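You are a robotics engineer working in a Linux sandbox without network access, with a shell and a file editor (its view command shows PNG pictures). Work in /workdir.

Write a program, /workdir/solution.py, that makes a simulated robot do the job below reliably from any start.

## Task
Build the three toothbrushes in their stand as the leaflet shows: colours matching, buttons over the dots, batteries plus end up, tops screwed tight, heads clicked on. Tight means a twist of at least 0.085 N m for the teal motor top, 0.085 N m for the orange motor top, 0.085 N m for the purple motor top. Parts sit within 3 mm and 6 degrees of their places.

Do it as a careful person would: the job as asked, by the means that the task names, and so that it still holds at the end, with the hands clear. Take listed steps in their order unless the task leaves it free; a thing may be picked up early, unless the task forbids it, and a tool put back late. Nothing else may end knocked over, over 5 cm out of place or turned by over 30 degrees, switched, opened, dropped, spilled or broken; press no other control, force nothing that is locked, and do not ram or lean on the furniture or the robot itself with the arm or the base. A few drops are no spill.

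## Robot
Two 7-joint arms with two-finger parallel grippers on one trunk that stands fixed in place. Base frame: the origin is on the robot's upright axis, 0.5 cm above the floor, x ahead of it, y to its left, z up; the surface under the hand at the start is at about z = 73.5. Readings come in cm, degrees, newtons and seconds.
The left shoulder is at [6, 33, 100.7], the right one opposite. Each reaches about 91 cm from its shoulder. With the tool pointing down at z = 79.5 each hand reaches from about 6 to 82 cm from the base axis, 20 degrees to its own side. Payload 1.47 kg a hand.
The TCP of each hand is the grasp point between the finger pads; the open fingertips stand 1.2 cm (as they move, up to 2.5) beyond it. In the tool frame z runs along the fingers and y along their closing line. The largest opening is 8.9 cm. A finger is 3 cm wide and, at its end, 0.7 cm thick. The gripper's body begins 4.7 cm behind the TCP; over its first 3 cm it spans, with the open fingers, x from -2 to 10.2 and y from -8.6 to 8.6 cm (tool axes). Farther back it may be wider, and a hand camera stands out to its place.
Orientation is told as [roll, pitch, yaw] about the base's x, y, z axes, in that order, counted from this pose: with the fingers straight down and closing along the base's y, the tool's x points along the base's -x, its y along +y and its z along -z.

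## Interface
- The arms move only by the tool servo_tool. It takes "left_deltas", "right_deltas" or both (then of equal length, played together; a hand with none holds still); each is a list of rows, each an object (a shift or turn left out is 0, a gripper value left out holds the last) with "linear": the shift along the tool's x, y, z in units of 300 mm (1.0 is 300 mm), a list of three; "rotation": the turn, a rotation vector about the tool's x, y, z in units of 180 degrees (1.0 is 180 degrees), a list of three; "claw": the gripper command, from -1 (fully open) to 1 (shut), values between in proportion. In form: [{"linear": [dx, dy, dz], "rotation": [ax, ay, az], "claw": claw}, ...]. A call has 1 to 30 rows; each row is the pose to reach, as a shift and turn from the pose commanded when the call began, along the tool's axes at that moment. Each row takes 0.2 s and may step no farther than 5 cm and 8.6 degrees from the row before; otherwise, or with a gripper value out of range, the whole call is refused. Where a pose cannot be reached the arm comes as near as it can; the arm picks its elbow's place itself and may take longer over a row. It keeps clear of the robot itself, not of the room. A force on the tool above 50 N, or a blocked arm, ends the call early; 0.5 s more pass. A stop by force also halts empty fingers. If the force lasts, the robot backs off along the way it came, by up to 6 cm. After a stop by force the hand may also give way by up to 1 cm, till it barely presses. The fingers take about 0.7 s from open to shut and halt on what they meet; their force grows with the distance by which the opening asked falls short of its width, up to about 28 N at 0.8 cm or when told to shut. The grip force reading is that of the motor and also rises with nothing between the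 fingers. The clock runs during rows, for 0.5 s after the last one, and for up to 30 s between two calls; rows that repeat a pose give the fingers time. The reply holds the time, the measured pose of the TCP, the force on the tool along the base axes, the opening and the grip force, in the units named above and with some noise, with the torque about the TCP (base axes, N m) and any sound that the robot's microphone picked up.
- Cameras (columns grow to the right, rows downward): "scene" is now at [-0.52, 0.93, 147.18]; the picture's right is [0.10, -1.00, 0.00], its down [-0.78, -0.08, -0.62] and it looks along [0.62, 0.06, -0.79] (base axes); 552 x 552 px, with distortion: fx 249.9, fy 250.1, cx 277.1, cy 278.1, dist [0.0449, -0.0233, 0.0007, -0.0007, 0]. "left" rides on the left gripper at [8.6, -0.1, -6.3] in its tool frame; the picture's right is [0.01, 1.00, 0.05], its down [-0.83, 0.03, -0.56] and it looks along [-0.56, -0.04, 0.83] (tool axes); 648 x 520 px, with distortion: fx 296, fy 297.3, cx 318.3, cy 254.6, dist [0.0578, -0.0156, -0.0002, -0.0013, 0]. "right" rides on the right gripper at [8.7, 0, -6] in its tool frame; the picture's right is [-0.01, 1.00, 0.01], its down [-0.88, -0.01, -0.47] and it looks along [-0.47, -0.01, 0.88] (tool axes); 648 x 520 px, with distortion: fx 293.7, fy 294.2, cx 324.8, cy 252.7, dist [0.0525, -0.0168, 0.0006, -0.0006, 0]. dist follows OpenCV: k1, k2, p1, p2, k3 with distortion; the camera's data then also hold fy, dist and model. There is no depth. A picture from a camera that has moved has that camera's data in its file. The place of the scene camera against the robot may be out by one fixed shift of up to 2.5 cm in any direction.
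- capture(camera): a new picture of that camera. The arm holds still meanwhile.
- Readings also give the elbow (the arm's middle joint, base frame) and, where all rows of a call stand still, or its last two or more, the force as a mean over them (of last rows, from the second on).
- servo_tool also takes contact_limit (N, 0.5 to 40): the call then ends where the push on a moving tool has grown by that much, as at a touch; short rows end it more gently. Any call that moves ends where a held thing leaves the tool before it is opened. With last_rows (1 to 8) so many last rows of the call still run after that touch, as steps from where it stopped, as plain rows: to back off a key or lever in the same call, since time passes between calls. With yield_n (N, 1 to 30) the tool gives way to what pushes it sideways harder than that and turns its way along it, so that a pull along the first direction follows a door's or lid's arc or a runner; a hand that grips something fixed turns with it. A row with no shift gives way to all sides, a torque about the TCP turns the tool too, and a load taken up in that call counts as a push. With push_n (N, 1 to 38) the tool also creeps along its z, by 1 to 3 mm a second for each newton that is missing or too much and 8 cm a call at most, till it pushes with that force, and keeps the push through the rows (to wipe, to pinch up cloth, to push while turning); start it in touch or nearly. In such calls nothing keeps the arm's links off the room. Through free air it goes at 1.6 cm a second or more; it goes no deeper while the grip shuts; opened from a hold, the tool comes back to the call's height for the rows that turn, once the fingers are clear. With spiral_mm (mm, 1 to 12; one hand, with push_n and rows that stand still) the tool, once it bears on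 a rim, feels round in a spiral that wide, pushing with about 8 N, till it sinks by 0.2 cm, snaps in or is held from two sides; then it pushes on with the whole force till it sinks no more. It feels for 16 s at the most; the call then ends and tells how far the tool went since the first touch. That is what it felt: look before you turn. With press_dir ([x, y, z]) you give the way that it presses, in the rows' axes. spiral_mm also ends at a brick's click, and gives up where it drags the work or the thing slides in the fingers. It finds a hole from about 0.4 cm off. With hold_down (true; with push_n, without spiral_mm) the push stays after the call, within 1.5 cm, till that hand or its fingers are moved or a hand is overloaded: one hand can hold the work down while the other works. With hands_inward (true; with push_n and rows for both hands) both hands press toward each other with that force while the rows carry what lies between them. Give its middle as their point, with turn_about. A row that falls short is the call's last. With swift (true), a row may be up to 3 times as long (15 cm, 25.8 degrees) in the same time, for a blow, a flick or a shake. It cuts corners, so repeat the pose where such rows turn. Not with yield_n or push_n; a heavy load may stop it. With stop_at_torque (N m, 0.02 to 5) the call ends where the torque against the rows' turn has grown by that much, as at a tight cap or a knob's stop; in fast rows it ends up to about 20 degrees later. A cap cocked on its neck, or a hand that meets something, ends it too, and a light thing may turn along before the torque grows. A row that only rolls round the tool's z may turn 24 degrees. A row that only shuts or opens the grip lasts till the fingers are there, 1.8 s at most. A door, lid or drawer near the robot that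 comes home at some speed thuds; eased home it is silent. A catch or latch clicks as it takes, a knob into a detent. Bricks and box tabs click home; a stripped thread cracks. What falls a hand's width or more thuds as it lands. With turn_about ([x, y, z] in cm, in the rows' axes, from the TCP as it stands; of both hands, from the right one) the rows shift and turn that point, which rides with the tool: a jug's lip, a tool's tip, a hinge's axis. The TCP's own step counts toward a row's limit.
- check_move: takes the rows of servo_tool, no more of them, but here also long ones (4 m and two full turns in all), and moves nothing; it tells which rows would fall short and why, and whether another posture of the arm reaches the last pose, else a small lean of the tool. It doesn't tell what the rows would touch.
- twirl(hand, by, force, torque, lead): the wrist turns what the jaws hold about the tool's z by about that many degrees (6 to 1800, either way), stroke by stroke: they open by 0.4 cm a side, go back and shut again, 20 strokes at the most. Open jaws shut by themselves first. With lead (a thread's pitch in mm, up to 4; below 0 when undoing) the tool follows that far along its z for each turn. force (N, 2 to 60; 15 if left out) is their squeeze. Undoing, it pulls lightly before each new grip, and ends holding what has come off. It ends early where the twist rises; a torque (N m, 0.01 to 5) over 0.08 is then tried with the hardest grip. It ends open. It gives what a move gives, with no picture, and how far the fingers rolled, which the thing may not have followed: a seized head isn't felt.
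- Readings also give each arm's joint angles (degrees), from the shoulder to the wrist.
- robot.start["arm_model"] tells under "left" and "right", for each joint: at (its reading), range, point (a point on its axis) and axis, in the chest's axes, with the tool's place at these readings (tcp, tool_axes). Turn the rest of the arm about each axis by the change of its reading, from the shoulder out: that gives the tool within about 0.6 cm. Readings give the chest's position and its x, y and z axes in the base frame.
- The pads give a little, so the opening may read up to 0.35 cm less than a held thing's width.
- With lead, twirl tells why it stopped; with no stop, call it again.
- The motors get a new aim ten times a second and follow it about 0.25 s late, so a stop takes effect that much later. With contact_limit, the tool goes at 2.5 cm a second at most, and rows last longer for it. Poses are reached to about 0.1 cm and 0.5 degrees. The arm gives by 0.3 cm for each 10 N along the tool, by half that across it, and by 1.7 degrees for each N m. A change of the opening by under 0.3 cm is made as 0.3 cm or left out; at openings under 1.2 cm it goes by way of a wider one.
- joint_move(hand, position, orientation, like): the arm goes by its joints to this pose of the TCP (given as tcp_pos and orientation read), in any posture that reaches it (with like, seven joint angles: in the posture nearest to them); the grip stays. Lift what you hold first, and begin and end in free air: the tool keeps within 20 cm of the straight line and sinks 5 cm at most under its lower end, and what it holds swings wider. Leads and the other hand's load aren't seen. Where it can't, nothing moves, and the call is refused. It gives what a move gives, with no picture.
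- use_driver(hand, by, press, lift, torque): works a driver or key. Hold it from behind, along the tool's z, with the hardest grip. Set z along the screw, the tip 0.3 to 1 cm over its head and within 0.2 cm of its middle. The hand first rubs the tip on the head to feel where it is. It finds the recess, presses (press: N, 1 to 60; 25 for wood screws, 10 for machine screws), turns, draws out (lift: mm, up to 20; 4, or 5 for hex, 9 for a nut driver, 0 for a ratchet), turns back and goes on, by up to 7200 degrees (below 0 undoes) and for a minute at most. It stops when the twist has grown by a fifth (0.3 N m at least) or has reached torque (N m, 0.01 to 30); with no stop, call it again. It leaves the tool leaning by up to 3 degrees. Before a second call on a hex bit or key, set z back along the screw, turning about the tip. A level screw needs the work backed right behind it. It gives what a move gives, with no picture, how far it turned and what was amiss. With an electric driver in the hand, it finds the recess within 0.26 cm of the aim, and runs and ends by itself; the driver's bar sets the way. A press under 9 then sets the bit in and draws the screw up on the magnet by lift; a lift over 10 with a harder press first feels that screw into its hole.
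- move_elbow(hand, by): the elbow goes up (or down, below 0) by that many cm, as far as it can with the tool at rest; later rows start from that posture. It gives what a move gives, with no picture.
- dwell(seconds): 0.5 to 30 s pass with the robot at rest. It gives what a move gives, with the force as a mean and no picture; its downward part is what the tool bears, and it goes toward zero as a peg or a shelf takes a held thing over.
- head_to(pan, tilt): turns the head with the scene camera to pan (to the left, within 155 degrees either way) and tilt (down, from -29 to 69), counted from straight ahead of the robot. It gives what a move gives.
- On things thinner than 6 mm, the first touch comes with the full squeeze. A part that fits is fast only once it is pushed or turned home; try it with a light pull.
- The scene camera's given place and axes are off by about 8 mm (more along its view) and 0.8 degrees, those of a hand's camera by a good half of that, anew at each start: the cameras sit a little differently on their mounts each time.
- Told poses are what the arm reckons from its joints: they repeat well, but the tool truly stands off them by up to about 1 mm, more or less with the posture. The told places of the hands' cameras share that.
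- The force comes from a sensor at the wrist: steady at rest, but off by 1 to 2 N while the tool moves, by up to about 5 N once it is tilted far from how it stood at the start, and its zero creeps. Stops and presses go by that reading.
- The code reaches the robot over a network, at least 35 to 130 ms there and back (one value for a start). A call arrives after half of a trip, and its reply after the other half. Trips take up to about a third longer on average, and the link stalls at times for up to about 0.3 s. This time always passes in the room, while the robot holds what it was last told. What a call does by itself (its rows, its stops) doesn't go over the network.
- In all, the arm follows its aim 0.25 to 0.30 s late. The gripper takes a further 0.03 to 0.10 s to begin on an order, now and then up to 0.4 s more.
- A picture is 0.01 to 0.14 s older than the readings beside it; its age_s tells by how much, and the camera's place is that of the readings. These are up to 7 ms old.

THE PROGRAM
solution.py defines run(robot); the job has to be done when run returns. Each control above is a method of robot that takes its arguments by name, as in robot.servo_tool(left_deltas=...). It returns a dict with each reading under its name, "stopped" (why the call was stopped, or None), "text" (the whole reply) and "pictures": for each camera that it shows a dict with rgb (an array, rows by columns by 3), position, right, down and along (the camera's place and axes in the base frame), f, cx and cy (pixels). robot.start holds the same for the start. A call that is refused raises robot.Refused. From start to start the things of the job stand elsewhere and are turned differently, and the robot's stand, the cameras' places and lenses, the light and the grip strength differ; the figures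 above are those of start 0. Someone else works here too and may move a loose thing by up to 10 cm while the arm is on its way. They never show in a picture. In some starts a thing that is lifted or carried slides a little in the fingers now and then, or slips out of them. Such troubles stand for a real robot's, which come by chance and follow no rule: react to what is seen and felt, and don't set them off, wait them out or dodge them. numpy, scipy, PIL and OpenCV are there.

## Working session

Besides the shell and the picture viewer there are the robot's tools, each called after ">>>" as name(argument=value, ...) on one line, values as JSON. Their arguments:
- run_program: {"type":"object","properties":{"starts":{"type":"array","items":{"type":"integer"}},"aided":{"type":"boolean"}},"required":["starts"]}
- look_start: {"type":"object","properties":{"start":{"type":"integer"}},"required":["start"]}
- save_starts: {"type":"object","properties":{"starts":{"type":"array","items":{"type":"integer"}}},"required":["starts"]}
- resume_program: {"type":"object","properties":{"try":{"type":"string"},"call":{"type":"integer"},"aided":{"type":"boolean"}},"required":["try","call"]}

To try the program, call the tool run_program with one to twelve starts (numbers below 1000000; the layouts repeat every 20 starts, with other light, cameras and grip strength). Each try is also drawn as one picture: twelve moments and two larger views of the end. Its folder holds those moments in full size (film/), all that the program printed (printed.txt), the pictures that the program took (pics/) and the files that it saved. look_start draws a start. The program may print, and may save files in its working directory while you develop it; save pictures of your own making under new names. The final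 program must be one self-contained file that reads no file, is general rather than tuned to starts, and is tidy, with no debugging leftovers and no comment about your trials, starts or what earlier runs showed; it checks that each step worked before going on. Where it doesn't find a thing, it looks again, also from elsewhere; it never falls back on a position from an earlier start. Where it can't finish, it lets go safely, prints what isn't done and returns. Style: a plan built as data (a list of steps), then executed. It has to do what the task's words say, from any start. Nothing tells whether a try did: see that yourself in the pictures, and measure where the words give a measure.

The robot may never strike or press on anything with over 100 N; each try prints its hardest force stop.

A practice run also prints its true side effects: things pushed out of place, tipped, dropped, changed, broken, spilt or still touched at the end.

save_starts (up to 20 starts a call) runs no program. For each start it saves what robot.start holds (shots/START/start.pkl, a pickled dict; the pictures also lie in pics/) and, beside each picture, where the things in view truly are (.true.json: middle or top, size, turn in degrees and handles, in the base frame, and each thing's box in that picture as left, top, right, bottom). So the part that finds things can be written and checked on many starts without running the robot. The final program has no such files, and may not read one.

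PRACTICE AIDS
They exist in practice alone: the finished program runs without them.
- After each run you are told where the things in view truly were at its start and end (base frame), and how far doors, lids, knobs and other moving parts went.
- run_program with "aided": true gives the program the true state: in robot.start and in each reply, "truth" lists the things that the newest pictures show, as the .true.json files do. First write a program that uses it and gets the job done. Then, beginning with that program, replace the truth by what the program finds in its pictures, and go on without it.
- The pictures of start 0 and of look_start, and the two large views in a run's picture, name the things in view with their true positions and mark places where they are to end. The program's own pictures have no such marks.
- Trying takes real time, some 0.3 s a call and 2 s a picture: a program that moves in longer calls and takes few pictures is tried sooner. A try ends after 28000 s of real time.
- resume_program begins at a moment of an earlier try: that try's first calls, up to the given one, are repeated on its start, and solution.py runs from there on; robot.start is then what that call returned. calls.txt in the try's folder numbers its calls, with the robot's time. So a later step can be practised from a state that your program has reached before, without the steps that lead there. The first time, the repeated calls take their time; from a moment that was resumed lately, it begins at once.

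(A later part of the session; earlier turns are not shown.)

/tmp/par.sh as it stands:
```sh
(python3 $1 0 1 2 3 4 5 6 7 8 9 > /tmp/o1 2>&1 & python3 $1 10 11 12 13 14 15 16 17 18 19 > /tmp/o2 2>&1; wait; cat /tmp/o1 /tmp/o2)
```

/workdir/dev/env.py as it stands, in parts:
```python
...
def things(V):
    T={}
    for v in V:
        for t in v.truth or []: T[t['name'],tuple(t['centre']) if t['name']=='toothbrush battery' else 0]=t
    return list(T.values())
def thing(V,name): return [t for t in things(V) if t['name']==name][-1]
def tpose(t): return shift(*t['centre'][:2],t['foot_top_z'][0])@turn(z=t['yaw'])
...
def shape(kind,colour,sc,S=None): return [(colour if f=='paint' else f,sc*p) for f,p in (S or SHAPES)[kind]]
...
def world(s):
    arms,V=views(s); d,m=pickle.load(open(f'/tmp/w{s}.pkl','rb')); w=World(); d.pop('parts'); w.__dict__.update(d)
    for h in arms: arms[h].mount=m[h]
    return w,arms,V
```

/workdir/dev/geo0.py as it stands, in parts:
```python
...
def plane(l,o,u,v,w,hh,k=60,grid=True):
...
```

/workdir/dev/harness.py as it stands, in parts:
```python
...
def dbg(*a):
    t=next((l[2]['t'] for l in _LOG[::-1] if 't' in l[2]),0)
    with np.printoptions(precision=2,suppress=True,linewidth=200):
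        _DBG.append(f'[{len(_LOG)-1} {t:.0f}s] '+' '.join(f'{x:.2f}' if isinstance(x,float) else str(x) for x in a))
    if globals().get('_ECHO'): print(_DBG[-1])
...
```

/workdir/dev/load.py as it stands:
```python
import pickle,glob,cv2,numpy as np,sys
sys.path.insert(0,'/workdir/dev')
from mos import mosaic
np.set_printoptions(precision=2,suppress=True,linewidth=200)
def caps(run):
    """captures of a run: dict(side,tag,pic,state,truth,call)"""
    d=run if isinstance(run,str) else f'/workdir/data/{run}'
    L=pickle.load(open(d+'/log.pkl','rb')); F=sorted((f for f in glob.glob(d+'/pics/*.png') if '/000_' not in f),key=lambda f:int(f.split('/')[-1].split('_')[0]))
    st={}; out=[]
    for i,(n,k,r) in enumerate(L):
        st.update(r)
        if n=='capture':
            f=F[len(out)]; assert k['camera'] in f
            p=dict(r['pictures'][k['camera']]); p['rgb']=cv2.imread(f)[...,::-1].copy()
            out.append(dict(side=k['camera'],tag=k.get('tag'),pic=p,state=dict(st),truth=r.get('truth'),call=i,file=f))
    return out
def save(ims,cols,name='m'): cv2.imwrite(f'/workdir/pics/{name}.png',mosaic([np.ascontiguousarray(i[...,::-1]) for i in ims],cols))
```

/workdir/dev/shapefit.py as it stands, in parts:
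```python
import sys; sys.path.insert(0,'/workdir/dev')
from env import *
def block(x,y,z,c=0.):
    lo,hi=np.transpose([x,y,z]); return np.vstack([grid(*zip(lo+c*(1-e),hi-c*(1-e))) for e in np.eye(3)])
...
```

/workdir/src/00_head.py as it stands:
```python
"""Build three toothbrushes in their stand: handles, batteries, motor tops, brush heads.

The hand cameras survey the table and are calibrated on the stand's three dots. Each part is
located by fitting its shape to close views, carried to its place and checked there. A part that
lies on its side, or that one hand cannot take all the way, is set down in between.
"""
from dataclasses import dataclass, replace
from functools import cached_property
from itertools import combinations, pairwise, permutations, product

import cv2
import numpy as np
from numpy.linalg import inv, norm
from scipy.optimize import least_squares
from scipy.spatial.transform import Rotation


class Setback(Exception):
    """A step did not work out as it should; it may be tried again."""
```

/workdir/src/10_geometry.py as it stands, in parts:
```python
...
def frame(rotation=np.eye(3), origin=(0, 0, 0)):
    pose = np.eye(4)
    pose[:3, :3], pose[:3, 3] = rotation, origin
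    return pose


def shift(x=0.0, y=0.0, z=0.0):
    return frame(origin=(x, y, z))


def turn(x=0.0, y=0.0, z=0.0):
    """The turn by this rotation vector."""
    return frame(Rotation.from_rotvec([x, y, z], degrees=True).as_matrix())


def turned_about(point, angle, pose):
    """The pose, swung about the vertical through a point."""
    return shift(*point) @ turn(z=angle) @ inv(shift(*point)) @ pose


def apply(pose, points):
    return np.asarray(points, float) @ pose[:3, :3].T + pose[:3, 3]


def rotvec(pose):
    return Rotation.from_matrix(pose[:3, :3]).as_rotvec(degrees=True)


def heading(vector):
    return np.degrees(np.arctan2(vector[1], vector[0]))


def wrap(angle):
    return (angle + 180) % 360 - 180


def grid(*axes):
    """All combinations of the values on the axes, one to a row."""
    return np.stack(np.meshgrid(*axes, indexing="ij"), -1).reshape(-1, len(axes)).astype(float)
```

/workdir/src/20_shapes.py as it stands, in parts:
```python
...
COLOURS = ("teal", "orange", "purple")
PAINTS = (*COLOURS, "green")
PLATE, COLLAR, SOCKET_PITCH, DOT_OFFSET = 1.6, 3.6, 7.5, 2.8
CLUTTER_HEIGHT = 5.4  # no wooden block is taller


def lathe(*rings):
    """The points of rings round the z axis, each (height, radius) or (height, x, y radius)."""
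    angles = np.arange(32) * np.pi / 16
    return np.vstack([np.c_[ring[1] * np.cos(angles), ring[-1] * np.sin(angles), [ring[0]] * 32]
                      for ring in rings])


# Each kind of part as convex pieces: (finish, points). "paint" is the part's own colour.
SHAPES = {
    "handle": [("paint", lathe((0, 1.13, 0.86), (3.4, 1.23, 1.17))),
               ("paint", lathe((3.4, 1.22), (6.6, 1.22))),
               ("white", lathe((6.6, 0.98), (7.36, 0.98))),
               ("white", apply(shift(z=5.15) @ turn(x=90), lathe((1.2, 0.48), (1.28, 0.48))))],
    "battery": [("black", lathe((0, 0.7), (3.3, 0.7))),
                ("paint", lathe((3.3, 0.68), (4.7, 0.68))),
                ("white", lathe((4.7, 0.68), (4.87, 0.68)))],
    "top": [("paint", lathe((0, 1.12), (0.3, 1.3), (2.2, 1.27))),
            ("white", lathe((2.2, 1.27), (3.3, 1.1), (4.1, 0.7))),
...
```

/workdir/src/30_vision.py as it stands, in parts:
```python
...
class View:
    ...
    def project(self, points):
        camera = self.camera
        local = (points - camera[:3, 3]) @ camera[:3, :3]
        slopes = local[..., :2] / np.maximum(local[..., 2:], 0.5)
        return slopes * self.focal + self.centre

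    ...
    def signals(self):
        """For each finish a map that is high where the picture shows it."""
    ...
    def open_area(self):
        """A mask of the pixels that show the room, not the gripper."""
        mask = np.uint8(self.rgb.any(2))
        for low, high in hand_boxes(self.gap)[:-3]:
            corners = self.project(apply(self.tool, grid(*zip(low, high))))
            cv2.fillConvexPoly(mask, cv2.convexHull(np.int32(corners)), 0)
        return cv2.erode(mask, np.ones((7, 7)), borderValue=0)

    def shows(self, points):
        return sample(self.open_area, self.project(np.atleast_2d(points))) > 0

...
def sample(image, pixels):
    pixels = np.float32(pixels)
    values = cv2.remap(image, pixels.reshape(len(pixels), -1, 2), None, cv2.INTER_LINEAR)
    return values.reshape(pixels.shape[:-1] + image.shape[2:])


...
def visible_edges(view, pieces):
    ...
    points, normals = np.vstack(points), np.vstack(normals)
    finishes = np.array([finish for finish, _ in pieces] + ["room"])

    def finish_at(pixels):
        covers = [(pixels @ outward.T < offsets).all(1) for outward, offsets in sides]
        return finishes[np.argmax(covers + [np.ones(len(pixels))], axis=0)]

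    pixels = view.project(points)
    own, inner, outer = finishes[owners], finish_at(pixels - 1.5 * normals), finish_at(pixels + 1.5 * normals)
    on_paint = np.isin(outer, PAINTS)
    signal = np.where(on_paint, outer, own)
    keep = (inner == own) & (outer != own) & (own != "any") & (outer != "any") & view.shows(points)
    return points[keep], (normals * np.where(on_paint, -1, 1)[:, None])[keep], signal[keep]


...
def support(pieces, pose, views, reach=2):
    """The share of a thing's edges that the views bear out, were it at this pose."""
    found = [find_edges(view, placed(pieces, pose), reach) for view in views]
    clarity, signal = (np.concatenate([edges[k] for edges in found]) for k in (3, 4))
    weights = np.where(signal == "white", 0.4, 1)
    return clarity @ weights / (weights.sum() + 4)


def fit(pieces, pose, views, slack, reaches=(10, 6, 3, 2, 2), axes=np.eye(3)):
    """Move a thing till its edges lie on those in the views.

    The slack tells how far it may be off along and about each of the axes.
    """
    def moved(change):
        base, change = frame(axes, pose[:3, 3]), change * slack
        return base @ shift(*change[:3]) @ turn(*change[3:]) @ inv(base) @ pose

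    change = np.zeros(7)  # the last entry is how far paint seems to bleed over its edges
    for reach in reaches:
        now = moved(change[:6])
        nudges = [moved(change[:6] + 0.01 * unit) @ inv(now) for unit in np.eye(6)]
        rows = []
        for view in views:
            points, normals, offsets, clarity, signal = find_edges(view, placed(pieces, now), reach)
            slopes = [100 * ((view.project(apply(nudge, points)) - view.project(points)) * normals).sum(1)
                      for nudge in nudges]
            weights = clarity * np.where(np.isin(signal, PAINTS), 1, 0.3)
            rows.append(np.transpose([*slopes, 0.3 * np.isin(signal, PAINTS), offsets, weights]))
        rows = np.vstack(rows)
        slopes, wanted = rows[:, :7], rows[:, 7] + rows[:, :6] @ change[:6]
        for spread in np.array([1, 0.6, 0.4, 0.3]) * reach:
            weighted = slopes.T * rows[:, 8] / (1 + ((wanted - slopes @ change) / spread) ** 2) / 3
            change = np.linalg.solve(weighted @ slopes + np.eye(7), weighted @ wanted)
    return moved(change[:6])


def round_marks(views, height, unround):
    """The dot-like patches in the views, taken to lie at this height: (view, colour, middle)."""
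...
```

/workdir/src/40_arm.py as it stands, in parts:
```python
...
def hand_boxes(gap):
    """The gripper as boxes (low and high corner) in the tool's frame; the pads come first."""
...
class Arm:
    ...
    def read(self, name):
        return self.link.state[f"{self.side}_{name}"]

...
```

View /workdir/pics/m.png

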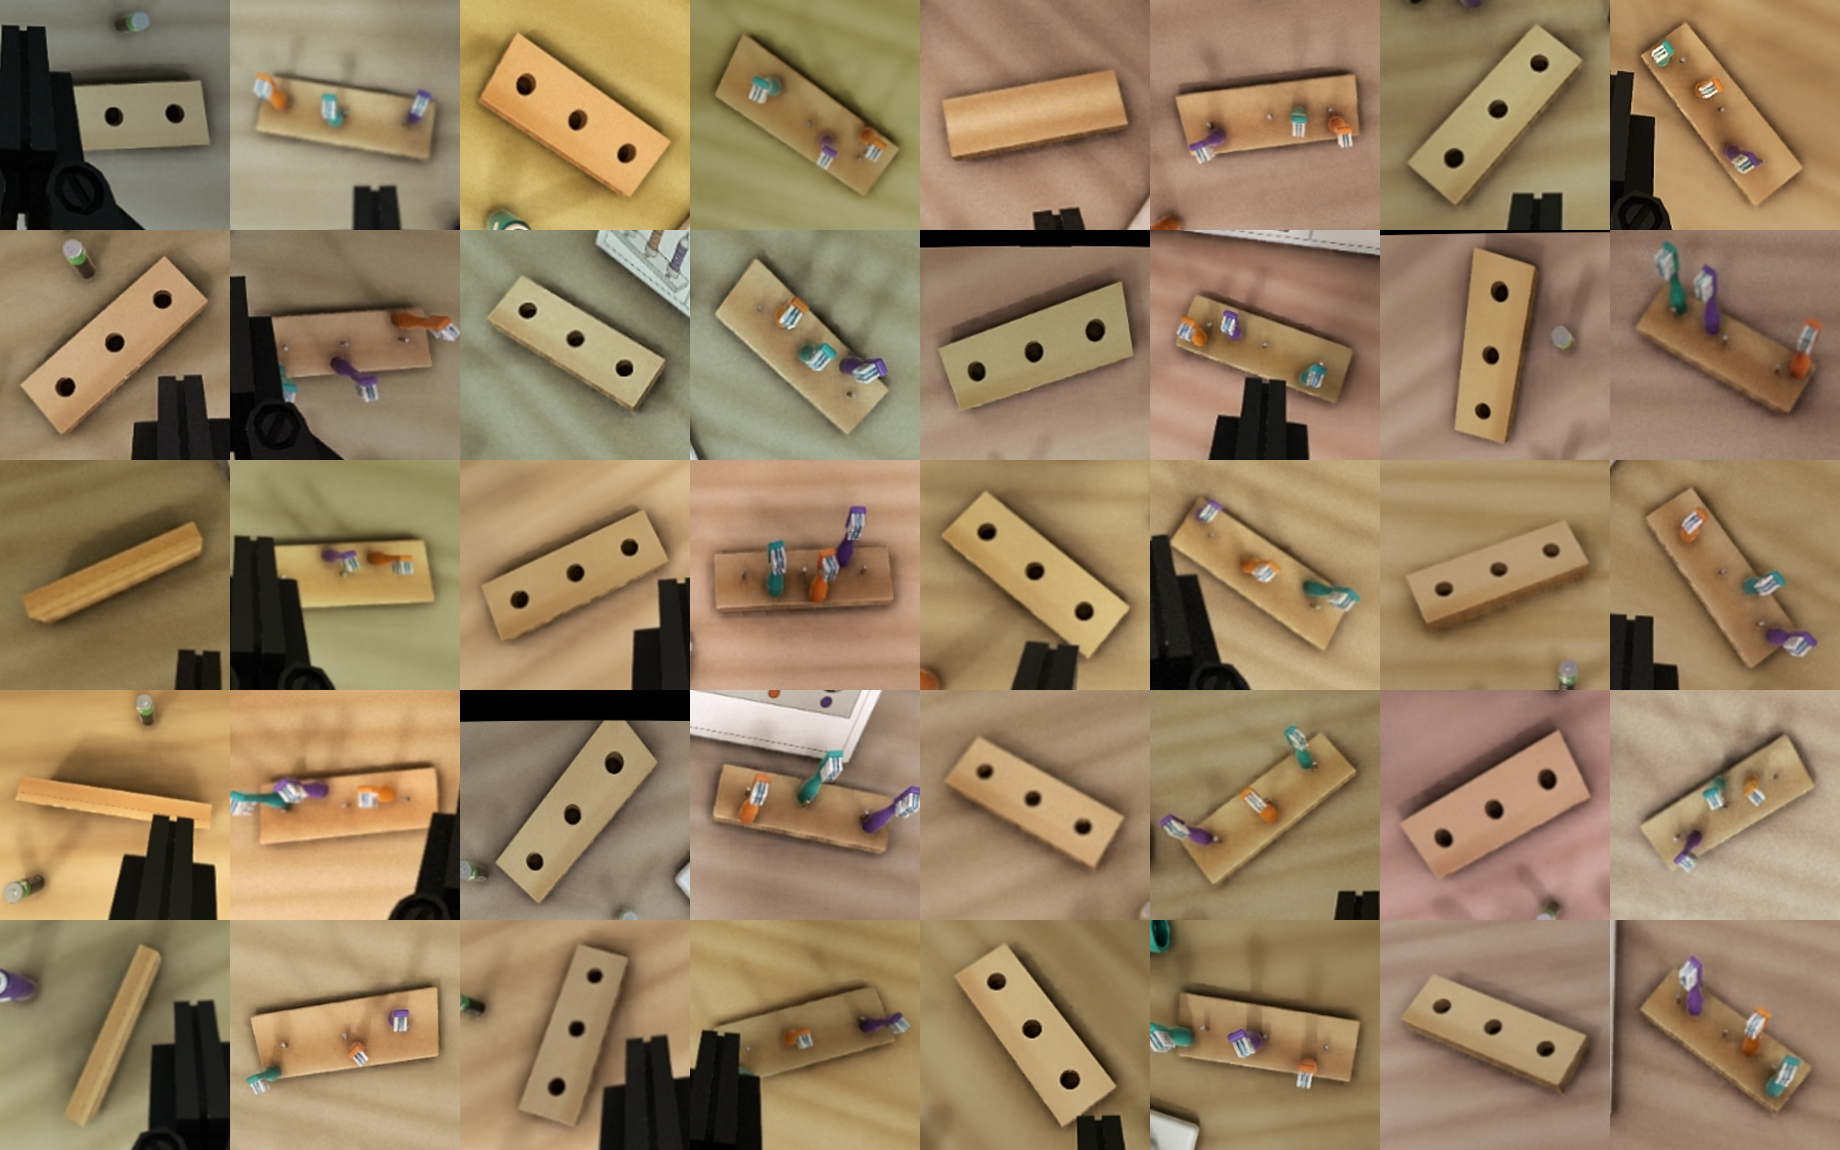

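```bash
cd /workdir && cat > /tmp/b.py <<'E'
import sys,time; sys.path.insert(0,'/workdir/dev')
from env import *
ALL={}
for s in range(20):
    L=pickle.load(open(f'/workdir/data/{s}/log.pkl','rb')); T={}
    for n,k,r in L:
        for t in r.get('truth') or []: T.setdefault((t['name'],tuple(t['centre']) if t['name']=='toothbrush battery' else 0),t)
    T=list(T.values()); ALL[s]=(L[0][2],T)
    o=[]
    for kind in('handle','battery','top','head'):
        for t in T:
            if t['name'].endswith(kind):
                c=np.array(t['centre'][:2]); d=[norm(c-[6,y]) for y in(33,-33)]; i=np.argmin(d)
                if min(d)>66: o.append(f"{kind} {min(d):.0f} rel{wrap(t['yaw']-heading(c-[6,(33,-33)[i]])):.0f}")
    H=[t for t in T if t['name'].endswith('head')]
    hh=[np.round(apply(inv(tpose(a)),b['centre'])[:2],1).tolist() for a,b in permutations(H,2) if norm(np.subtract(a['centre'],b['centre']))<3.8]
    print(s,o,hh)
pickle.dump(ALL,open('/workdir/dev/layouts.pkl','wb'))
print({t['name'] for t in T})
E
OMP_NUM_THREADS=1 python3 /tmp/b.py; for s in 19 39 59 100019; do python3 - <<E
import json,glob
f=glob.glob('/workdir/shots/$s/**/*scene.true.json',recursive=True)[0]
d=json.load(open(f)); d=d if isinstance(d,list) else d.get('things',d)
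print($s,[(t['name'][:12],t['centre'],t['yaw']) for t in d if t['name'] in('toothbrush stand','teal motor top','teal brush head','leaflet')])
E
done
```

```text
0 ['battery 70 rel-9', 'top 70 rel71', 'top 66 rel146'] []
1 [] [[-2.7, -2.1], [2.7, 2.2]]
2 [] [[3.3, -0.5], [-3.1, 1.2]]
3 ['handle 71 rel-146', 'battery 72 rel144', 'battery 69 rel177', 'top 74 rel125'] []
4 ['battery 68 rel-96', 'top 68 rel-111'] []
5 [] [[-3.1, 0.7], [3.2, 1.5], [3.1, -1.0], [-2.6, -2.4]]
6 [] [[2.6, 1.7], [-2.8, -1.5]]
7 ['handle 69 rel35', 'head 74 rel-134', 'head 68 rel-116', 'head 72 rel-134'] [[3.2, 0.2], [-3.2, -0.3]]
8 ['top 68 rel93'] []
9 ['handle 82 rel-26', 'handle 75 rel-61', 'battery 74 rel119', 'head 67 rel-79', 'head 69 rel-90'] [[3.1, -1.4], [-3.0, 1.6]]
10 ['battery 70 rel-129', 'battery 66 rel2'] []
11 ['handle 85 rel85', 'battery 67 rel-20', 'top 76 rel-99', 'top 70 rel-169'] []
12 [] [[2.8, 1.8], [-3.0, 1.5]]
13 ['handle 67 rel116', 'head 67 rel-79'] []
14 [] []
15 [] [[2.6, -0.9], [-2.1, 1.7]]
16 [] []
17 ['battery 68 rel103'] []
18 [] []
19 ['handle 75 rel100', 'handle 68 rel-162', 'head 68 rel-137'] []
{'purple toothbrush handle', 'teal toothbrush handle', 'orange toothbrush handle', 'orange brush head', 'teal brush head', 'orange motor top', 'battery block', 'purple motor top', 'purple brush head', 'leaflet', 'toothbrush stand', 'peg block', 'teal motor top', 'toothbrush battery'}
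19 [('toothbrush s', [71.8, -5.1, 75.1], 12.0), ('teal motor t', [55.6, -26.2, 74.5], 52.0), ('teal brush h', [65.8, -23.9, 78.0], -99.0), ('leaflet', [97.6, -16.1, 86.6], -88.0)]
39 [('toothbrush s', [71.8, -5.1, 75.1], 12.0), ('teal motor t', [55.6, -26.2, 74.5], 52.0), ('teal brush h', [65.8, -23.9, 78.0], -99.0)]
59 [('toothbrush s', [71.8, -5.1, 75.1], 12.0), ('teal motor t', [55.6, -26.2, 74.5], 52.0), ('teal brush h', [65.8, -23.9, 78.0], -99.0)]
100019 [('toothbrush s', [71.8, -5.1, 75.1], 12.0), ('teal motor t', [55.6, -26.2, 74.5], 52.0), ('teal brush h', [65.8, -23.9, 78.0], -99.0)]
```

```bash
cd /workdir && cp -r src /tmp/src_old && python3 - <<'E'
import re
p='/workdir/src/20_shapes.py'; s=open(p).read()
s=s.replace('''CLUTTER_HEIGHT = 5.4  # no wooden block is taller
''','''CLUTTER_HEIGHT = 5.4  # no wooden block is taller


@dataclass
class Measures:
    length: float
    seat: float  # the height of its foot over the handle's, once it is mounted
    sunk: float  # how far it goes into or over what carries it
    width: float  # where it is gripped
    grip_standing: float  # how far up from its foot the fingers end
    grip_lying: float  # the same for the middle of the fingertips, when it lies on its side


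MEASURES = {
    "handle": Measures(7.4, 0.0, 2.0, 2.45, 3.6, 3.8),
    "battery": Measures(5.0, 3.6, 3.76, 1.4, 3.45, 2.0),
    "top": Measures(5.5, 6.6, 2.0, 2.55, 0.5, 1.75),
    "head": Measures(6.9, 10.65, 1.45, 1.2, 4.6, 4.4),
}
''')
s+='''
# The ways in which a part can rest on the table; heads also stand on their block.
UPRIGHT = np.eye(4)
RESTS = {
    "handle": [UPRIGHT, shift(z=1.22) @ turn(y=90)],
    "battery": [UPRIGHT, shift(z=0.7) @ turn(y=90), shift(z=5) @ turn(y=180)],
    "top": [UPRIGHT, shift(z=1.58) @ turn(y=98.3)],
    "head": [UPRIGHT, *(shift(z=0.58) @ turn(y=tilt) @ turn(z=roll)
                        for tilt, roll in ((91, 0), (91, 180), (84, 90), (93, 270))),
             shift(z=1.2)],
}
'''
open(p,'w').write(s)
p='/workdir/src/30_vision.py'; s=open(p).read()
s=s.replace('''        mask = np.uint8(self.rgb.any(2))
        for low, high in hand_boxes(self.gap)[:-3]:
            corners = self.project(apply(self.tool, grid(*zip(low, high))))
            cv2.fillConvexPoly(mask, cv2.convexHull(np.int32(corners)), 0)
        return cv2.erode(mask, np.ones((7, 7)), borderValue=0)
''','''        boxes = [apply(self.tool, grid(*zip(*box))) for box in hand_boxes(self.gap)[:-3]]
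        return cv2.erode(self.uncovered(boxes) & self.rgb.any(2), np.ones((7, 7)), borderValue=0)

    def uncovered(self, bodies):
        mask = np.ones(self.rgb.shape[:2], np.uint8)
        for points in bodies:
            cv2.fillConvexPoly(mask, cv2.convexHull(np.int32(self.project(points))), 0)
        return mask

    def without(self, bodies):
        """This view, less what some convex bodies hide."""
        view = copy(self)
        view.signals = self.signals
        view.open_area = self.open_area & cv2.erode(self.uncovered(bodies), np.ones((5, 5)))
        return view
''')
s=s.replace('''    own, inner, outer = finishes[owners], finish_at(pixels - 1.5 * normals), finish_at(pixels + 1.5 * normals)
''','''    own = finishes[owners]
    inner, outer = (finish_at(pixels + side * normals) for side in (-1.5, 1.5))
''')
s=s.replace('''            slopes = [100 * ((view.project(apply(nudge, points)) - view.project(points)) * normals).sum(1)
                      for nudge in nudges]
''','''            moves = [view.project(apply(nudge, points)) - view.project(points) for nudge in nudges]
            slopes = 100 * (moves * normals).sum(2)
''')
s=s.replace('''    keep = (inner == own) & (outer != own) & (own != "any") & (outer != "any") & view.shows(points)
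''','''    keep = (inner == own) & (outer != own) & view.shows(points)
''')
s=s.replace('''    pixels = np.float32(pixels)
    values''','''    pixels = np.float32(pixels)
    if not pixels.size:
        return np.zeros(pixels.shape[:-1])
    values''')
open(p,'w').write(s)
p='/workdir/src/00_head.py'; s=open(p).read()
s=s.replace('from dataclasses','from copy import copy\nfrom dataclasses')
open(p,'w').write(s)
E
cat > src/33_maps.py <<'E'


# ------------------------------------------------------------ maps of the table

CELL = 0.3
MAP_X, MAP_Y = np.arange(12, 110, CELL), np.arange(-72, 72, CELL)


def map_cells(height):
    return grid(MAP_X, MAP_Y, [height]).reshape(len(MAP_X), len(MAP_Y), 3)


def table_map(views, height, measure):
    """The mean over the views of what they show on a level plane."""
    cells, total, count = map_cells(height), 0, 0.3
    for view in views:
        pixels = view.project(cells)
        shown = sample(view.open_area, pixels)
        total, count = total + shown * measure(view, pixels), count + shown
    return total / count


def edginess(view, pixels):
    """Edges as complex numbers: up to 1 in size, turned by twice the heading across them."""
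    shade = np.log(cv2.GaussianBlur(np.float32(sample(view.rgb, pixels)), (0, 0), 0.6) + 20)
    along_x, along_y = np.gradient(shade, axis=(0, 1))
    edges = ((along_x + 1j * along_y) ** 2).sum(2)
    return edges / (abs(edges) + 0.02)


def peaks(image, count):
    """The cells of a map's highest local maxima."""
    tops = np.argwhere((image > 0) & (image == cv2.dilate(image, np.ones((7, 7)))))
    return tuple(tops[np.argsort(-image[tuple(tops.T)])[:count]].T)


def best_match(pattern, reach, yaws):
    """Where and how turned a pattern fits best: (score, pose).

    The pattern gives pairs of a map and a kernel, all of which should respond.
    """
    steps = np.arange(-int(reach / CELL), int(reach / CELL) + 1) * CELL
    best = (-np.inf, None)
    for yaw in yaws:
        x, y, _ = apply(turn(z=-yaw), grid(steps, steps, [0])).T.reshape(3, len(steps), -1)
        responses = [cv2.filter2D(np.float32(image), -1, kernel)
                     for image, kernel in pattern(x, y, yaw)]
        scores = np.min(responses, axis=0) + np.mean(responses, axis=0)
        row, column = np.unravel_index(scores.argmax(), scores.shape)
        if scores[row, column] > best[0]:
            best = (scores[row, column], shift(MAP_X[row], MAP_Y[column]) @ turn(z=yaw))
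    return best


def find_rectangle(edges, length, width):
    """The best place in a map of edges for a rectangle of about this size."""
    def sides(x, y, yaw):
        across_x = (edges * np.exp(-2j * np.radians(yaw))).real
        for side in (-0.5, 0.5):
            end = (abs(x - side * length) < 0.75) & (abs(y) < width / 2)
            flank = (abs(y - side * width) < 0.45) & (abs(x) < length / 2)
            yield from [(across_x, end / end.sum()), (-across_x, flank / flank.sum())]

    return best_match(sides, length / 2 + 2, range(0, 180, 4))


def find_sheet(image, width):
    """The best place in a map for the near edge of a bright sheet of this width."""
    def borders(x, y, _):
        behind, across = abs(x - 3) < 3, abs(y) < width / 2
        sheet = behind & across
        for table in ((abs(x + 2) < 2) & across, behind & (abs(abs(y) - width / 2 - 3) < 3)):
            yield image, sheet / sheet.sum() - table / table.sum()

    return best_match(borders, width / 2 + 9, range(-40, 41, 2))[1]
E
cat > src/35_world.py <<'E'


# --------------------------------------------------------------------- world

SEEN = 0.55  # a thing counts as seen when this share of its edges shows


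@dataclass(eq=False)
class Part:
    kind: str
    colour: str  # of the toothbrush that it belongs to
    pose: np.ndarray = None
    facing_known: bool = False
    mounted: bool = False

    def __str__(self):
        return f"{self.colour} brush's {self.kind}"

    @property
    def paint(self):
        return "green" if self.kind == "battery" else self.colour

    @property
    def has_front(self):
        return self.kind in ("handle", "head")

    @property
    def standing(self):
        return self.pose[2, 2] > 0.8


def filled(*spans):
    """Points that fill a box."""
    return grid(*[np.linspace(low, high, 2 + int((high - low) / 1.2)) for low, high in spans])


def prism(points):
    """Points on the upright prism round a convex piece."""
    low, high = points[:, 2].min(), points[:, 2].max()
    ring = points[(points @ lathe((0, 1))[::4].T).argmax(0)] * [1, 1, 0]
    return np.vstack([ring + [0, 0, z] for z in np.linspace(low, high, 2 + int(high - low))])


class World:
    """What is known of the things on the table."""

    def __init__(self):
        self.table = 73.5  # roughly, until it is measured
        self.scale = 1.0  # the set's size varies by some percent
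        self.stand = None
        self.order = COLOURS  # of the dots along the stand's x
        self.leaflet = None  # the middle of its lower edge, with x away from its face
        self.blocks = []
        self.parts = {(kind, colour): Part(kind, colour) for kind in SHAPES for colour in COLOURS}

    def measures(self, part):
        return Measures(*self.scale * np.array(astuple(MEASURES[part.kind])))

    def socket(self, colour):
        along = SOCKET_PITCH * (self.order.index(colour) - 1)
        return self.stand @ shift(*self.scale * np.array([along, 0, PLATE]))

    def dot(self, colour):
        return apply(self.socket(colour), [0, -DOT_OFFSET * self.scale, 0])

    def brush(self, colour):
        """The parts mounted so far, from the handle up."""
        return [part for part in self.parts.values() if part.colour == colour and part.mounted]

    def known(self, *but):
        return [part for part in self.parts.values() if part.pose is not None and part not in but]

    def middle(self, part):
        return apply(part.pose, [0, 0, self.measures(part).length / 2])

    def pieces(self, part):
        """The part's convex pieces, without what is hidden inside its neighbours."""
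        low, high, own = 0, np.inf, self.measures(part)
        if part.mounted:
            low = own.sunk * (part.kind in ("handle", "battery"))
            seats = [self.measures(other).seat - own.seat for other in self.brush(part.colour)[2:]]
            high = min([seat for seat in seats if seat > 0], default=np.inf)
        pieces = [(part.paint if finish == "paint" else finish,
                   np.clip(self.scale * points, [-np.inf, -np.inf, low], [np.inf, np.inf, high]))
                  for finish, points in SHAPES[part.kind]]
        return [piece for piece in pieces if np.ptp(piece[1][:, 2]) > 0.1]

    def stand_pieces(self):
        """The dots and the mouths of the empty sockets."""
        pieces = []
        for index, colour in enumerate(self.order):
            along = SOCKET_PITCH * (index - 1)
            pieces.append((colour, lathe((PLATE, 0.75)) + [along, -DOT_OFFSET, 0]))
        return [(finish, self.scale * points) for finish, points in pieces]

    def obstacles(self, *but):
        """Points on everything that the hands have to keep clear of."""
        slope = filled((0, 0), (-22, 22), (0, 30))
        clouds = [np.zeros((0, 3)), *self.blocks]
        if self.leaflet is not None:
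            clouds.append(apply(self.leaflet @ shift(-0.5) @ turn(y=25), slope))
        if self.stand is not None:
            plate = filled((-11.5, 11.5), (-4.4, 3.6), (0.5, PLATE))
            collar = lathe((1, 1.8, 1.45), (COLLAR - PLATE, 1.8, 1.45))[::2]
            clouds.append(apply(self.stand, self.scale * plate))
            clouds += [apply(self.socket(colour), self.scale * collar) for colour in COLOURS]
        clouds += [apply(part.pose, prism(points))
                   for part in self.known(*but) for _, points in self.pieces(part)]
        return np.vstack(clouds)

    def on_leaflet(self, points):
        """Which points lie in the leaflet or behind it."""
        x, y, z = np.moveaxis(apply(inv(self.leaflet), points), -1, 0)
        return (x > 0.45 * z - 0.5) & (abs(y) < 22 + 0.6 * x)

    def find_stand(self, views):
        """Look for three dots in a row, with the sockets to one side of them."""
        marks = round_marks(views, self.table + PLATE, 0.25)
        spots = {colour: np.reshape([spot for _, name, spot in marks if name == colour], (-1, 3))
                 for colour in COLOURS}
        rows = []
        for order in permutations(COLOURS):
            for first, last in product(spots[order[0]], spots[order[2]]):
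                if abs(norm(last - first) / (2 * SOCKET_PITCH) - 1) < 0.13:
                    votes = [(norm(spots[colour] - spot, axis=1) < 0.8).sum()
                             for colour, spot in zip(order, (first, (first + last) / 2, last))]
                    rows.append((np.prod(votes), order, first, last))
        votes, order, first, last = max(rows, key=lambda row: row[0], default=[0] * 4)
        if not votes:
            return False
        pose = shift(*(first + last) / 2) @ turn(z=heading(last - first))
        plate, ahead, behind = (self.tint(apply(pose, grid((-4, 4), [y], [0])), views)
                                for y in (0, -4, 4))
        if norm(ahead - plate) < norm(behind - plate):
            pose, order = pose @ turn(z=180), order[::-1]
        self.stand = pose @ shift(0, DOT_OFFSET * self.scale, -PLATE)
        self.order = order
        return True

    @staticmethod
    def tint(points, views):
        return np.median([sample(view.signals["white"], view.project(point[None]))
                          for view in views for point in points if view.shows(point)] or [0])

    def calibrate(self, views):
        """Fit the cameras' mounts and the stand's place and size to the dots in the views.

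        Gives the views that agree with the result.
        """
        arms, stand = list(dict.fromkeys(view.arm for view in views)), self.stand
        marks = [(view, colour, view.project(spot))
                 for view, colour, spot in round_marks(views, self.table + PLATE, 0.05)
                 if norm(spot - self.dot(colour)) < 3]

        def misses(values):
            self.stand = stand @ shift(*values[:3]) @ turn(z=values[3])
            self.table, self.scale = self.stand[2, 3], 1 + values[4] / 20
            for arm, mount in zip(arms, values[5:].reshape(-1, 6)):
                arm.mount = shift(*mount[:3] * [0.5, 0.5, 1.4]) @ turn(*mount[3:] / 2)
            return np.hstack([view.project(self.dot(colour)) - pixel
                              for view, colour, pixel in marks] + [values[5:]])

        values = np.zeros(5 + 6 * len(arms))
        for loss in ("soft_l1", "cauchy"):
            values = least_squares(misses, values, loss=loss).x
        left = norm(misses(values).reshape(-1, 2), axis=1)
        return {view for (view, _, _), miss in zip(marks, left) if miss < 1.5}

    def find_leaflet(self, views):
        def paper(view, pixels):
            whiteness = sample(view.signals["white"], pixels) - levels[view.arm]
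            return whiteness + 0.2 * abs(edginess(view, pixels))

        levels = {arm: np.median([view.signals["white"] for view in views if view.arm is arm])
                  for arm in {view.arm for view in views}}
        self.leaflet = shift(z=self.table) @ find_sheet(table_map(views, self.table, paper), 42)

    def find_blocks(self, views):
        """Find the two wooden blocks, each flat or on its side, by the outline of its top."""
        cells = map_cells(self.table)
        free = ~self.on_leaflet(cells) & (abs(apply(inv(self.stand), cells)) > [12, 4, 1]).any(2)
        ways = [(table_map(views, self.table + level, edginess), width, height)
                for level, width, height in ((1.5, 5, 2.6), (4.9, 1.8, CLUTTER_HEIGHT))]
        self.blocks = []
        self.dbg = []
        for _ in range(2):
            matches = [(*find_rectangle(edges * free, 15, width), width, height)
                       for edges, width, height in ways]
            self.dbg += [m[0] for m in matches]
            _, pose, width, height = max(matches, key=lambda match: match[0])
            box = filled((-8, 8), (-width / 2 - 0.2, width / 2 + 0.2), (0.5, height))
            self.blocks.append(apply(shift(z=self.table) @ pose, box))
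            free &= (abs(apply(inv(pose), cells)[..., :2]) > [9, 4]).any(2)

    def guesses(self, part, views):
        """Poses at which the part would account for its colour in the views, with their spots."""
        def stain(view, pixels):
            signal = view.signals[part.paint]
            return np.maximum(sample(signal, pixels) - max(np.median(signal[::8, ::8]), 0) - 0.04, 0)

        paint = np.vstack([points for finish, points in self.pieces(part) if finish in PAINTS])
        others = [self.middle(other) for other in self.known(part) if other.paint == part.paint]
        for rest in RESTS[part.kind]:
            rest = self.resting(rest)
            centre = apply(rest, [0, 0, paint[:, 2].min() + np.ptp(paint[:, 2]) / 2])
            cells, votes = map_cells(centre[2]), table_map(views, centre[2], stain)
            votes = cv2.GaussianBlur(votes, (0, 0), 2) - cv2.GaussianBlur(votes, (0, 0), 8)
            votes *= ~self.on_leaflet(cells)
            for other in others:
                votes *= norm((cells - other)[..., :2], axis=2) > 1.5
            is_round = abs(rest[2, 2]) > 0.9 and part.kind != "head"
            for spot, yaw in product(cells[peaks(votes, 6)], range(0, 360, 360 if is_round else 30)):
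                yield spot, turned_about(spot, yaw, shift(*spot - centre) @ rest)

    def resting(self, rest):
        return frame(rest[:3, :3], rest[:3, 3] * self.scale + [0, 0, self.table])

    def search(self, part, views):
        """Look for a loose part anywhere in the views; true if it is there."""
        def nearest(spot, count):
            showing = [view for view in views if view.shows(spot)]
            return sorted(showing, key=lambda view: norm(view.place - spot))[:count]

        pieces = self.pieces(part)
        guesses = [(support(pieces, pose, nearest(spot, 3), 4) + 0.1 * pose[2, 2], spot, pose)
                   for spot, pose in self.guesses(part, views) if nearest(spot, 1)]
        results = [(SEEN, None)]
        for _, spot, pose in sorted(guesses, key=lambda guess: -guess[0])[:10]:
            near = nearest(spot, 4)
            slack = np.array([1, 1, 0.2 if part.kind == "head" else 0.05, 0, 0, 20])
            pose = fit(pieces, pose, near, slack, (6, 4, 3, 2))
            results.append((support(pieces, pose, near), pose))
        self.dbg = sorted([r[0] for r in results[1:]])[::-1]
        part.pose = max(results, key=lambda result: result[0])[1]
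        return part.pose is not None
E
sed -i 's/from dataclasses import dataclass, replace/from dataclasses import astuple, dataclass/' src/00_head.py
cat > /tmp/a.py <<'E'
import sys,time; sys.path.insert(0,'/workdir/dev')
from env import *
for s in map(int,sys.argv[1:]):
    arms,V=views(s); S=[v for v in V if v.tag=='survey']; w=World(); t0=time.time()
    ok=w.find_stand(S); t=thing(S,'toothbrush stand'); sc=t['size'][0]/23
    if s==7: w.find_stand([v for v in V if v.tag=='cal'])
    good=w.calibrate([v for v in V if v.tag in('survey','cal')] if s!=7 else [v for v in V if v.tag!='survey'])
    if s==7: w.find_stand(S)
    E=inv(tpose(t)@shift(y=.4*sc))@w.stand; o=[s,E[:3,3],rotvec(E)[2].round(1),[sum(v.arm is a and v.tag=='cal' for v in good) for a in arms.values()],round(w.scale/sc,3),round(time.time()-t0)]
    w.find_leaflet(S); o2=[]
    for p in w.parts.values():
        if not w.search(p,S): o2.append(f'{p} NONE {np.round(w.dbg[:1],2)} !!!'); continue
        e=min(norm(w.middle(p)-t['centre']) for t in things(V) if t['name'].endswith(p.kind) and (p.kind=='battery' or p.colour in t['name']))
        o2.append(f'{p.kind[:3]} {w.dbg[0]:.2f} {e:.1f}'+' !!!'*int(e>.6))
    print(s,*o2,sep='|')
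    w.find_blocks(S); t=thing(V,'leaflet'); E=inv(tpose(t)@turn(z=90)@shift(-9.65))@w.leaflet; o+=['leaf',E[:2,3].round(1),rotvec(E)[2].round(1)]
    for n in('battery block','peg block'):
        t=thing(V,n); b=min(w.blocks,key=lambda b:norm(b.mean(0)-t['centre'])); o+=[norm((b.mean(0)-t['centre'])[:2]).round(1),(np.ptp(b[:,2])>4)==(t['tilt']==90)]
    print(*o,np.ravel(w.dbg),round(time.time()-t0),flush=True)
    pickle.dump((w.__dict__|{'parts':{k:p.pose for k,p in w.parts.items()}},{h:a.mount for h,a in arms.items()}),open(f'/tmp/w{s}.pkl','wb'))
E
export OMP_NUM_THREADS=1; bash /tmp/par.sh /tmp/a.py
```

```text
0|han 0.81 0.0|han 0.84 0.1|han 0.76 0.1|bat 0.89 0.1|bat 0.88 0.1|bat 0.87 0.1|top 0.92 0.2|top 0.96 0.1|top 0.97 0.1|hea 0.94 0.3|hea 0.64 0.5|hea 0.69 0.7 !!!
0 [-0.04 -0.05  0.04] -0.4 [5, 6] 0.997 1 leaf [-0.1  0.5] 0.0 0.1 True 0.3 True [0.68 0.24 0.55 0.24] 18
1|han 0.78 0.1|han 0.88 0.2|han 0.80 0.1|bat 0.88 0.1|bat 0.88 0.1|bat 0.75 0.1|top 0.96 0.2|top 0.91 0.2|top 0.97 0.2|hea 0.68 0.9 !!!|hea 0.78 0.3|hea 0.69 0.7 !!!
1 [-0.05 -0.08 -0.04] -0.1 [6, 5] 1.002 1 leaf [ 0.3 -0.1] 0.0 0.3 True 0.2 True [0.59 0.28 0.36 0.28] 18
2|han 0.77 0.1|han 0.88 0.1|han 0.90 0.2|bat 0.85 0.0|orange brush's battery NONE [0.34] !!!|purple brush's battery NONE [0.34] !!!|top 0.95 0.1|top 0.95 0.1|top 0.96 0.2|hea 0.70 1.0 !!!|hea 0.70 1.0 !!!|hea 0.80 0.8 !!!
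2 [-0.02 -0.03  0.06] -0.5 [6, 6] 0.998 1 leaf [0.1 0.3] -1.0 0.2 True 47.6 True [0.66 0.39 0.21 0.21] 18
3|han 0.89 0.2|han 0.82 0.2|han 0.94 0.2|bat 0.90 0.1|bat 0.89 0.1|bat 0.77 0.1|top 0.95 0.2|top 0.95 0.1|top 0.96 0.1|hea 0.84 0.4|hea 0.94 0.3|hea 0.96 0.3
3 [0.01 0.01 0.02] 0.0 [5, 5] 0.999 1 leaf [0.1 0.2] 0.0 0.1 True 0.3 True [0.8  0.33 0.46 0.33] 18
4|han 0.90 0.1|han 0.98 0.1|han 0.95 0.1|bat 0.91 0.1|bat 0.88 0.1|bat 0.85 0.1|top 0.98 0.2|top 0.97 0.1|top 0.97 0.1|hea 0.97 0.3|hea 0.90 0.3|hea 0.94 0.3
4 [ 0.05 -0.08 -0.01] 0.2 [6, 3] 1.0 1 leaf [ 0. -0.] 0.0 0.2 True 2.4 False [0.49 0.31 0.26 0.31] 18
5|han 0.89 0.0|han 0.95 0.0|han 0.88 0.0|bat 0.91 0.1|bat 0.90 0.1|bat 0.83 0.1|top 0.97 0.2|top 0.96 0.2|top 0.98 0.1|hea 0.83 0.6|hea 0.88 0.6 !!!|hea 0.75 0.6
5 [-0.03  0.09 -0.01] 0.1 [6, 4] 0.995 1 leaf [-0.1  0.3] 0.0 0.2 True 0.2 True [0.7  0.21 0.52 0.21] 18
6|han 0.85 0.1|han 0.74 0.1|han 0.83 0.1|bat 0.96 0.1|bat 0.90 0.1|bat 0.86 0.1|top 0.98 0.1|top 0.96 0.1|top 0.98 0.1|hea 0.98 0.2|hea 0.89 0.3|hea 0.92 0.2
6 [ 0.02 -0.02  0.08] -0.2 [6, 4] 0.995 1 leaf [0.  0.2] -1.0 0.4 True 0.4 True [0.71 0.24 0.29 0.24] 18
7|han 0.69 0.1|han 0.90 0.1|han 0.89 0.2|bat 0.85 0.1|bat 0.84 0.0|bat 0.76 0.1|top 0.93 0.1|top 0.93 0.1|top 0.95 0.1|hea 0.75 0.3|orange brush's head NONE [0.53] !!!|hea 0.61 0.9 !!!
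7 [-0.05 -0.03  0.08] -0.0 [5, 5] 0.998 1 leaf [ 0.  -1.2] 0.0 0.1 True 0.0 True [0.68 0.31 0.38 0.31] 19
8|han 0.74 0.1|han 0.95 0.0|han 0.81 0.1|bat 0.90 0.0|bat 0.87 0.1|bat 0.69 0.0|top 0.98 0.1|top 0.94 0.2|top 0.95 0.0|hea 0.87 0.4|hea 0.94 0.2|hea 0.85 0.2
8 [0.09 0.01 0.09] -0.3 [5, 6] 0.999 1 leaf [-0.1  0.2] 1.0 0.1 True 53.3 False [0.27 0.37 0.27 0.33] 18
9|han 0.91 0.1|han 0.79 0.0|han 0.97 0.1|bat 0.96 0.1|bat 0.95 0.1|bat 0.94 0.1|top 0.95 0.1|top 0.96 0.1|top 0.98 0.1|hea 0.68 0.7 !!!|hea 0.90 0.3|hea 0.96 0.3
9 [0.06 0.06 0.04] 0.1 [5, 6] 1.0 1 leaf [ 0.2 -0.3] 1.0 0.3 True 0.3 True [0.6  0.26 0.39 0.26] 18
10|han 0.88 0.1|han 0.88 0.1|han 0.90 0.1|bat 0.95 0.0|bat 0.90 0.1|bat 0.90 0.0|top 0.97 0.1|top 0.93 0.0|top 0.95 0.1|hea 0.97 0.2|hea 0.94 0.2|hea 0.95 0.2
10 [ 0.04  0.04 -0.02] -0.4 [6, 5] 0.998 1 leaf [ 0.1 -0.2] 0.0 0.1 True 46.8 False [0.77 0.4  0.32 0.4 ] 19
11|han 0.90 0.2|han 0.92 0.1|han 0.83 0.2|bat 0.91 0.1|bat 0.90 0.1|bat 0.89 0.1|top 0.96 0.1|top 0.92 0.1|top 0.97 0.1|hea 0.63 0.9 !!!|hea 0.63 0.7 !!!|hea 0.98 0.2
11 [-0.01 -0.02 -0.01] -0.4 [5, 5] 0.999 1 leaf [-0.  -0.1] 0.0 0.4 True 0.1 True [0.56 0.23 0.52 0.22] 18
12|han 0.82 0.0|han 0.80 0.1|han 0.89 0.0|bat 0.95 0.0|bat 0.94 0.1|purple brush's battery NONE [0.39] !!!|top 0.96 0.1|top 0.94 0.0|top 0.98 0.1|hea 0.78 0.6|hea 0.97 0.3|hea 0.83 0.4
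12 [ 0.01 -0.01 -0.05] 0.5 [5, 6] 0.999 1 leaf [0.2 0.2] 0.0 56.1 True 0.2 True [0.28 0.27 0.24 0.27] 18
13|han 0.77 0.1|han 0.89 0.1|han 0.89 0.1|bat 0.88 0.2|bat 0.85 0.1|bat 0.78 0.1|top 0.98 0.2|top 0.97 0.2|top 0.98 0.1|hea 0.95 0.5|hea 0.93 0.3|hea 0.91 0.4
13 [-0.04 -0.01  0.12] 0.0 [6, 6] 1.0 1 leaf [0.1 0.8] 0.0 0.1 True 50.3 True [0.54 0.25 0.28 0.22] 18
14|han 0.76 0.1|han 0.85 0.1|han 0.74 0.1|bat 0.70 0.2|bat 0.68 0.1|bat 0.67 0.1|top 0.97 0.1|top 0.93 0.2|top 0.96 0.1|hea 0.73 1.0 !!!|hea 0.61 0.6 !!!|hea 0.73 0.8 !!!
14 [-0.04  0.01  0.01] 0.0 [6, 5] 1.012 1 leaf [0.1 0.1] -1.0 0.4 True 12.4 True [0.67 0.27 0.29 0.27] 18
15|han 0.72 0.1|han 0.88 0.1|han 0.82 0.0|bat 0.85 0.1|bat 0.80 0.1|bat 0.76 0.1|top 0.96 0.1|top 0.92 0.1|top 0.95 0.1|hea 0.74 0.6|orange brush's head NONE [0.46] !!!|hea 0.79 0.5
15 [0.02 0.02 0.05] -0.1 [5, 5] 0.999 1 leaf [ 0.  -0.1] 1.0 0.1 True 0.1 True [0.63 0.26 0.46 0.26] 18
16|han 0.84 0.2|han 0.91 0.1|han 0.73 0.1|bat 0.94 0.1|bat 0.83 0.1|bat 0.73 0.1|top 0.81 0.5|top 0.72 0.2|top 0.80 0.3|hea 0.75 0.4|hea 0.68 0.4|hea 0.57 0.8 !!!
16 [-0.06  0.09  0.06] 0.7 [5, 5] 1.0 1 leaf [0.2 0.2] 0.0 0.2 True 46.0 False [0.26 0.38 0.26 0.28] 19
17|han 0.87 0.2|han 0.76 0.2|han 0.83 0.1|bat 0.93 0.1|bat 0.91 0.1|bat 0.88 0.1|top 0.97 0.1|top 0.85 0.2|top 0.96 0.1|hea 0.76 0.4|hea 0.95 0.3|hea 0.93 0.2
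17 [ 0.01 -0.05  0.07] 0.4 [6, 6] 1.005 1 leaf [-0.1  0.1] -2.0 0.4 True 48.0 False [0.73 0.34 0.25 0.34] 18
18|han 0.82 0.1|han 0.96 0.1|han 0.85 0.1|bat 0.93 0.0|bat 0.92 0.1|bat 0.79 0.0|top 0.98 0.2|top 0.96 0.0|top 0.97 0.1|hea 0.97 0.2|hea 0.96 0.2|hea 0.94 0.2
18 [ 0.06 -0.02  0.01] -0.4 [5, 6] 0.999 1 leaf [-0.2 -0.1] 0.0 0.1 True 0.3 True [0.75 0.24 0.37 0.24] 18
19|han 0.94 0.1|han 0.92 0.1|han 0.91 0.2|bat 0.84 0.1|bat 0.80 0.1|bat 0.78 0.2|top 0.97 0.2|top 0.97 0.1|top 0.96 0.1|hea 0.69 0.8 !!!|hea 0.91 0.4|hea 0.83 0.3
19 [ 0.04 -0.08  0.07] -0.2 [5, 5] 1.001 1 leaf [-0.1 -0.1] 0.0 0.6 True 0.1 True [0.51 0.29 0.4  0.29] 18
```

```bash
cd /workdir && sed -i "s/w=World(); d.pop('parts'); w.__dict__.update(d)/w=World(); w.found=d.pop('parts'); w.__dict__.update(d)/" dev/env.py && cat > /tmp/b.py <<'E'
import sys,time; sys.path.insert(0,'/workdir/dev')
from env import *
ims=[]
for s in (2,4,8,10,12,13,14,16):
    w,arms,V=world(s); S=[v for v in V if v.tag=='survey']
    a=abs(table_map(S,w.table+1.3,edginess)); b=abs(table_map(S,w.table+4.9,edginess))
    im=np.uint8(np.clip(np.dstack([a,a,b])*400,0,255)).copy()
    for B in w.blocks:
        c=B.mean(0); cv2.circle(im,(int((c[1]+72)/CELL),int((c[0]-12)/CELL)),4,(255,0,0),-1)
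    ims.append(im[::-1,::-1])
save(ims,4)
E
OMP_NUM_THREADS=1 python3 /tmp/b.py
```

```text
(no output)
```

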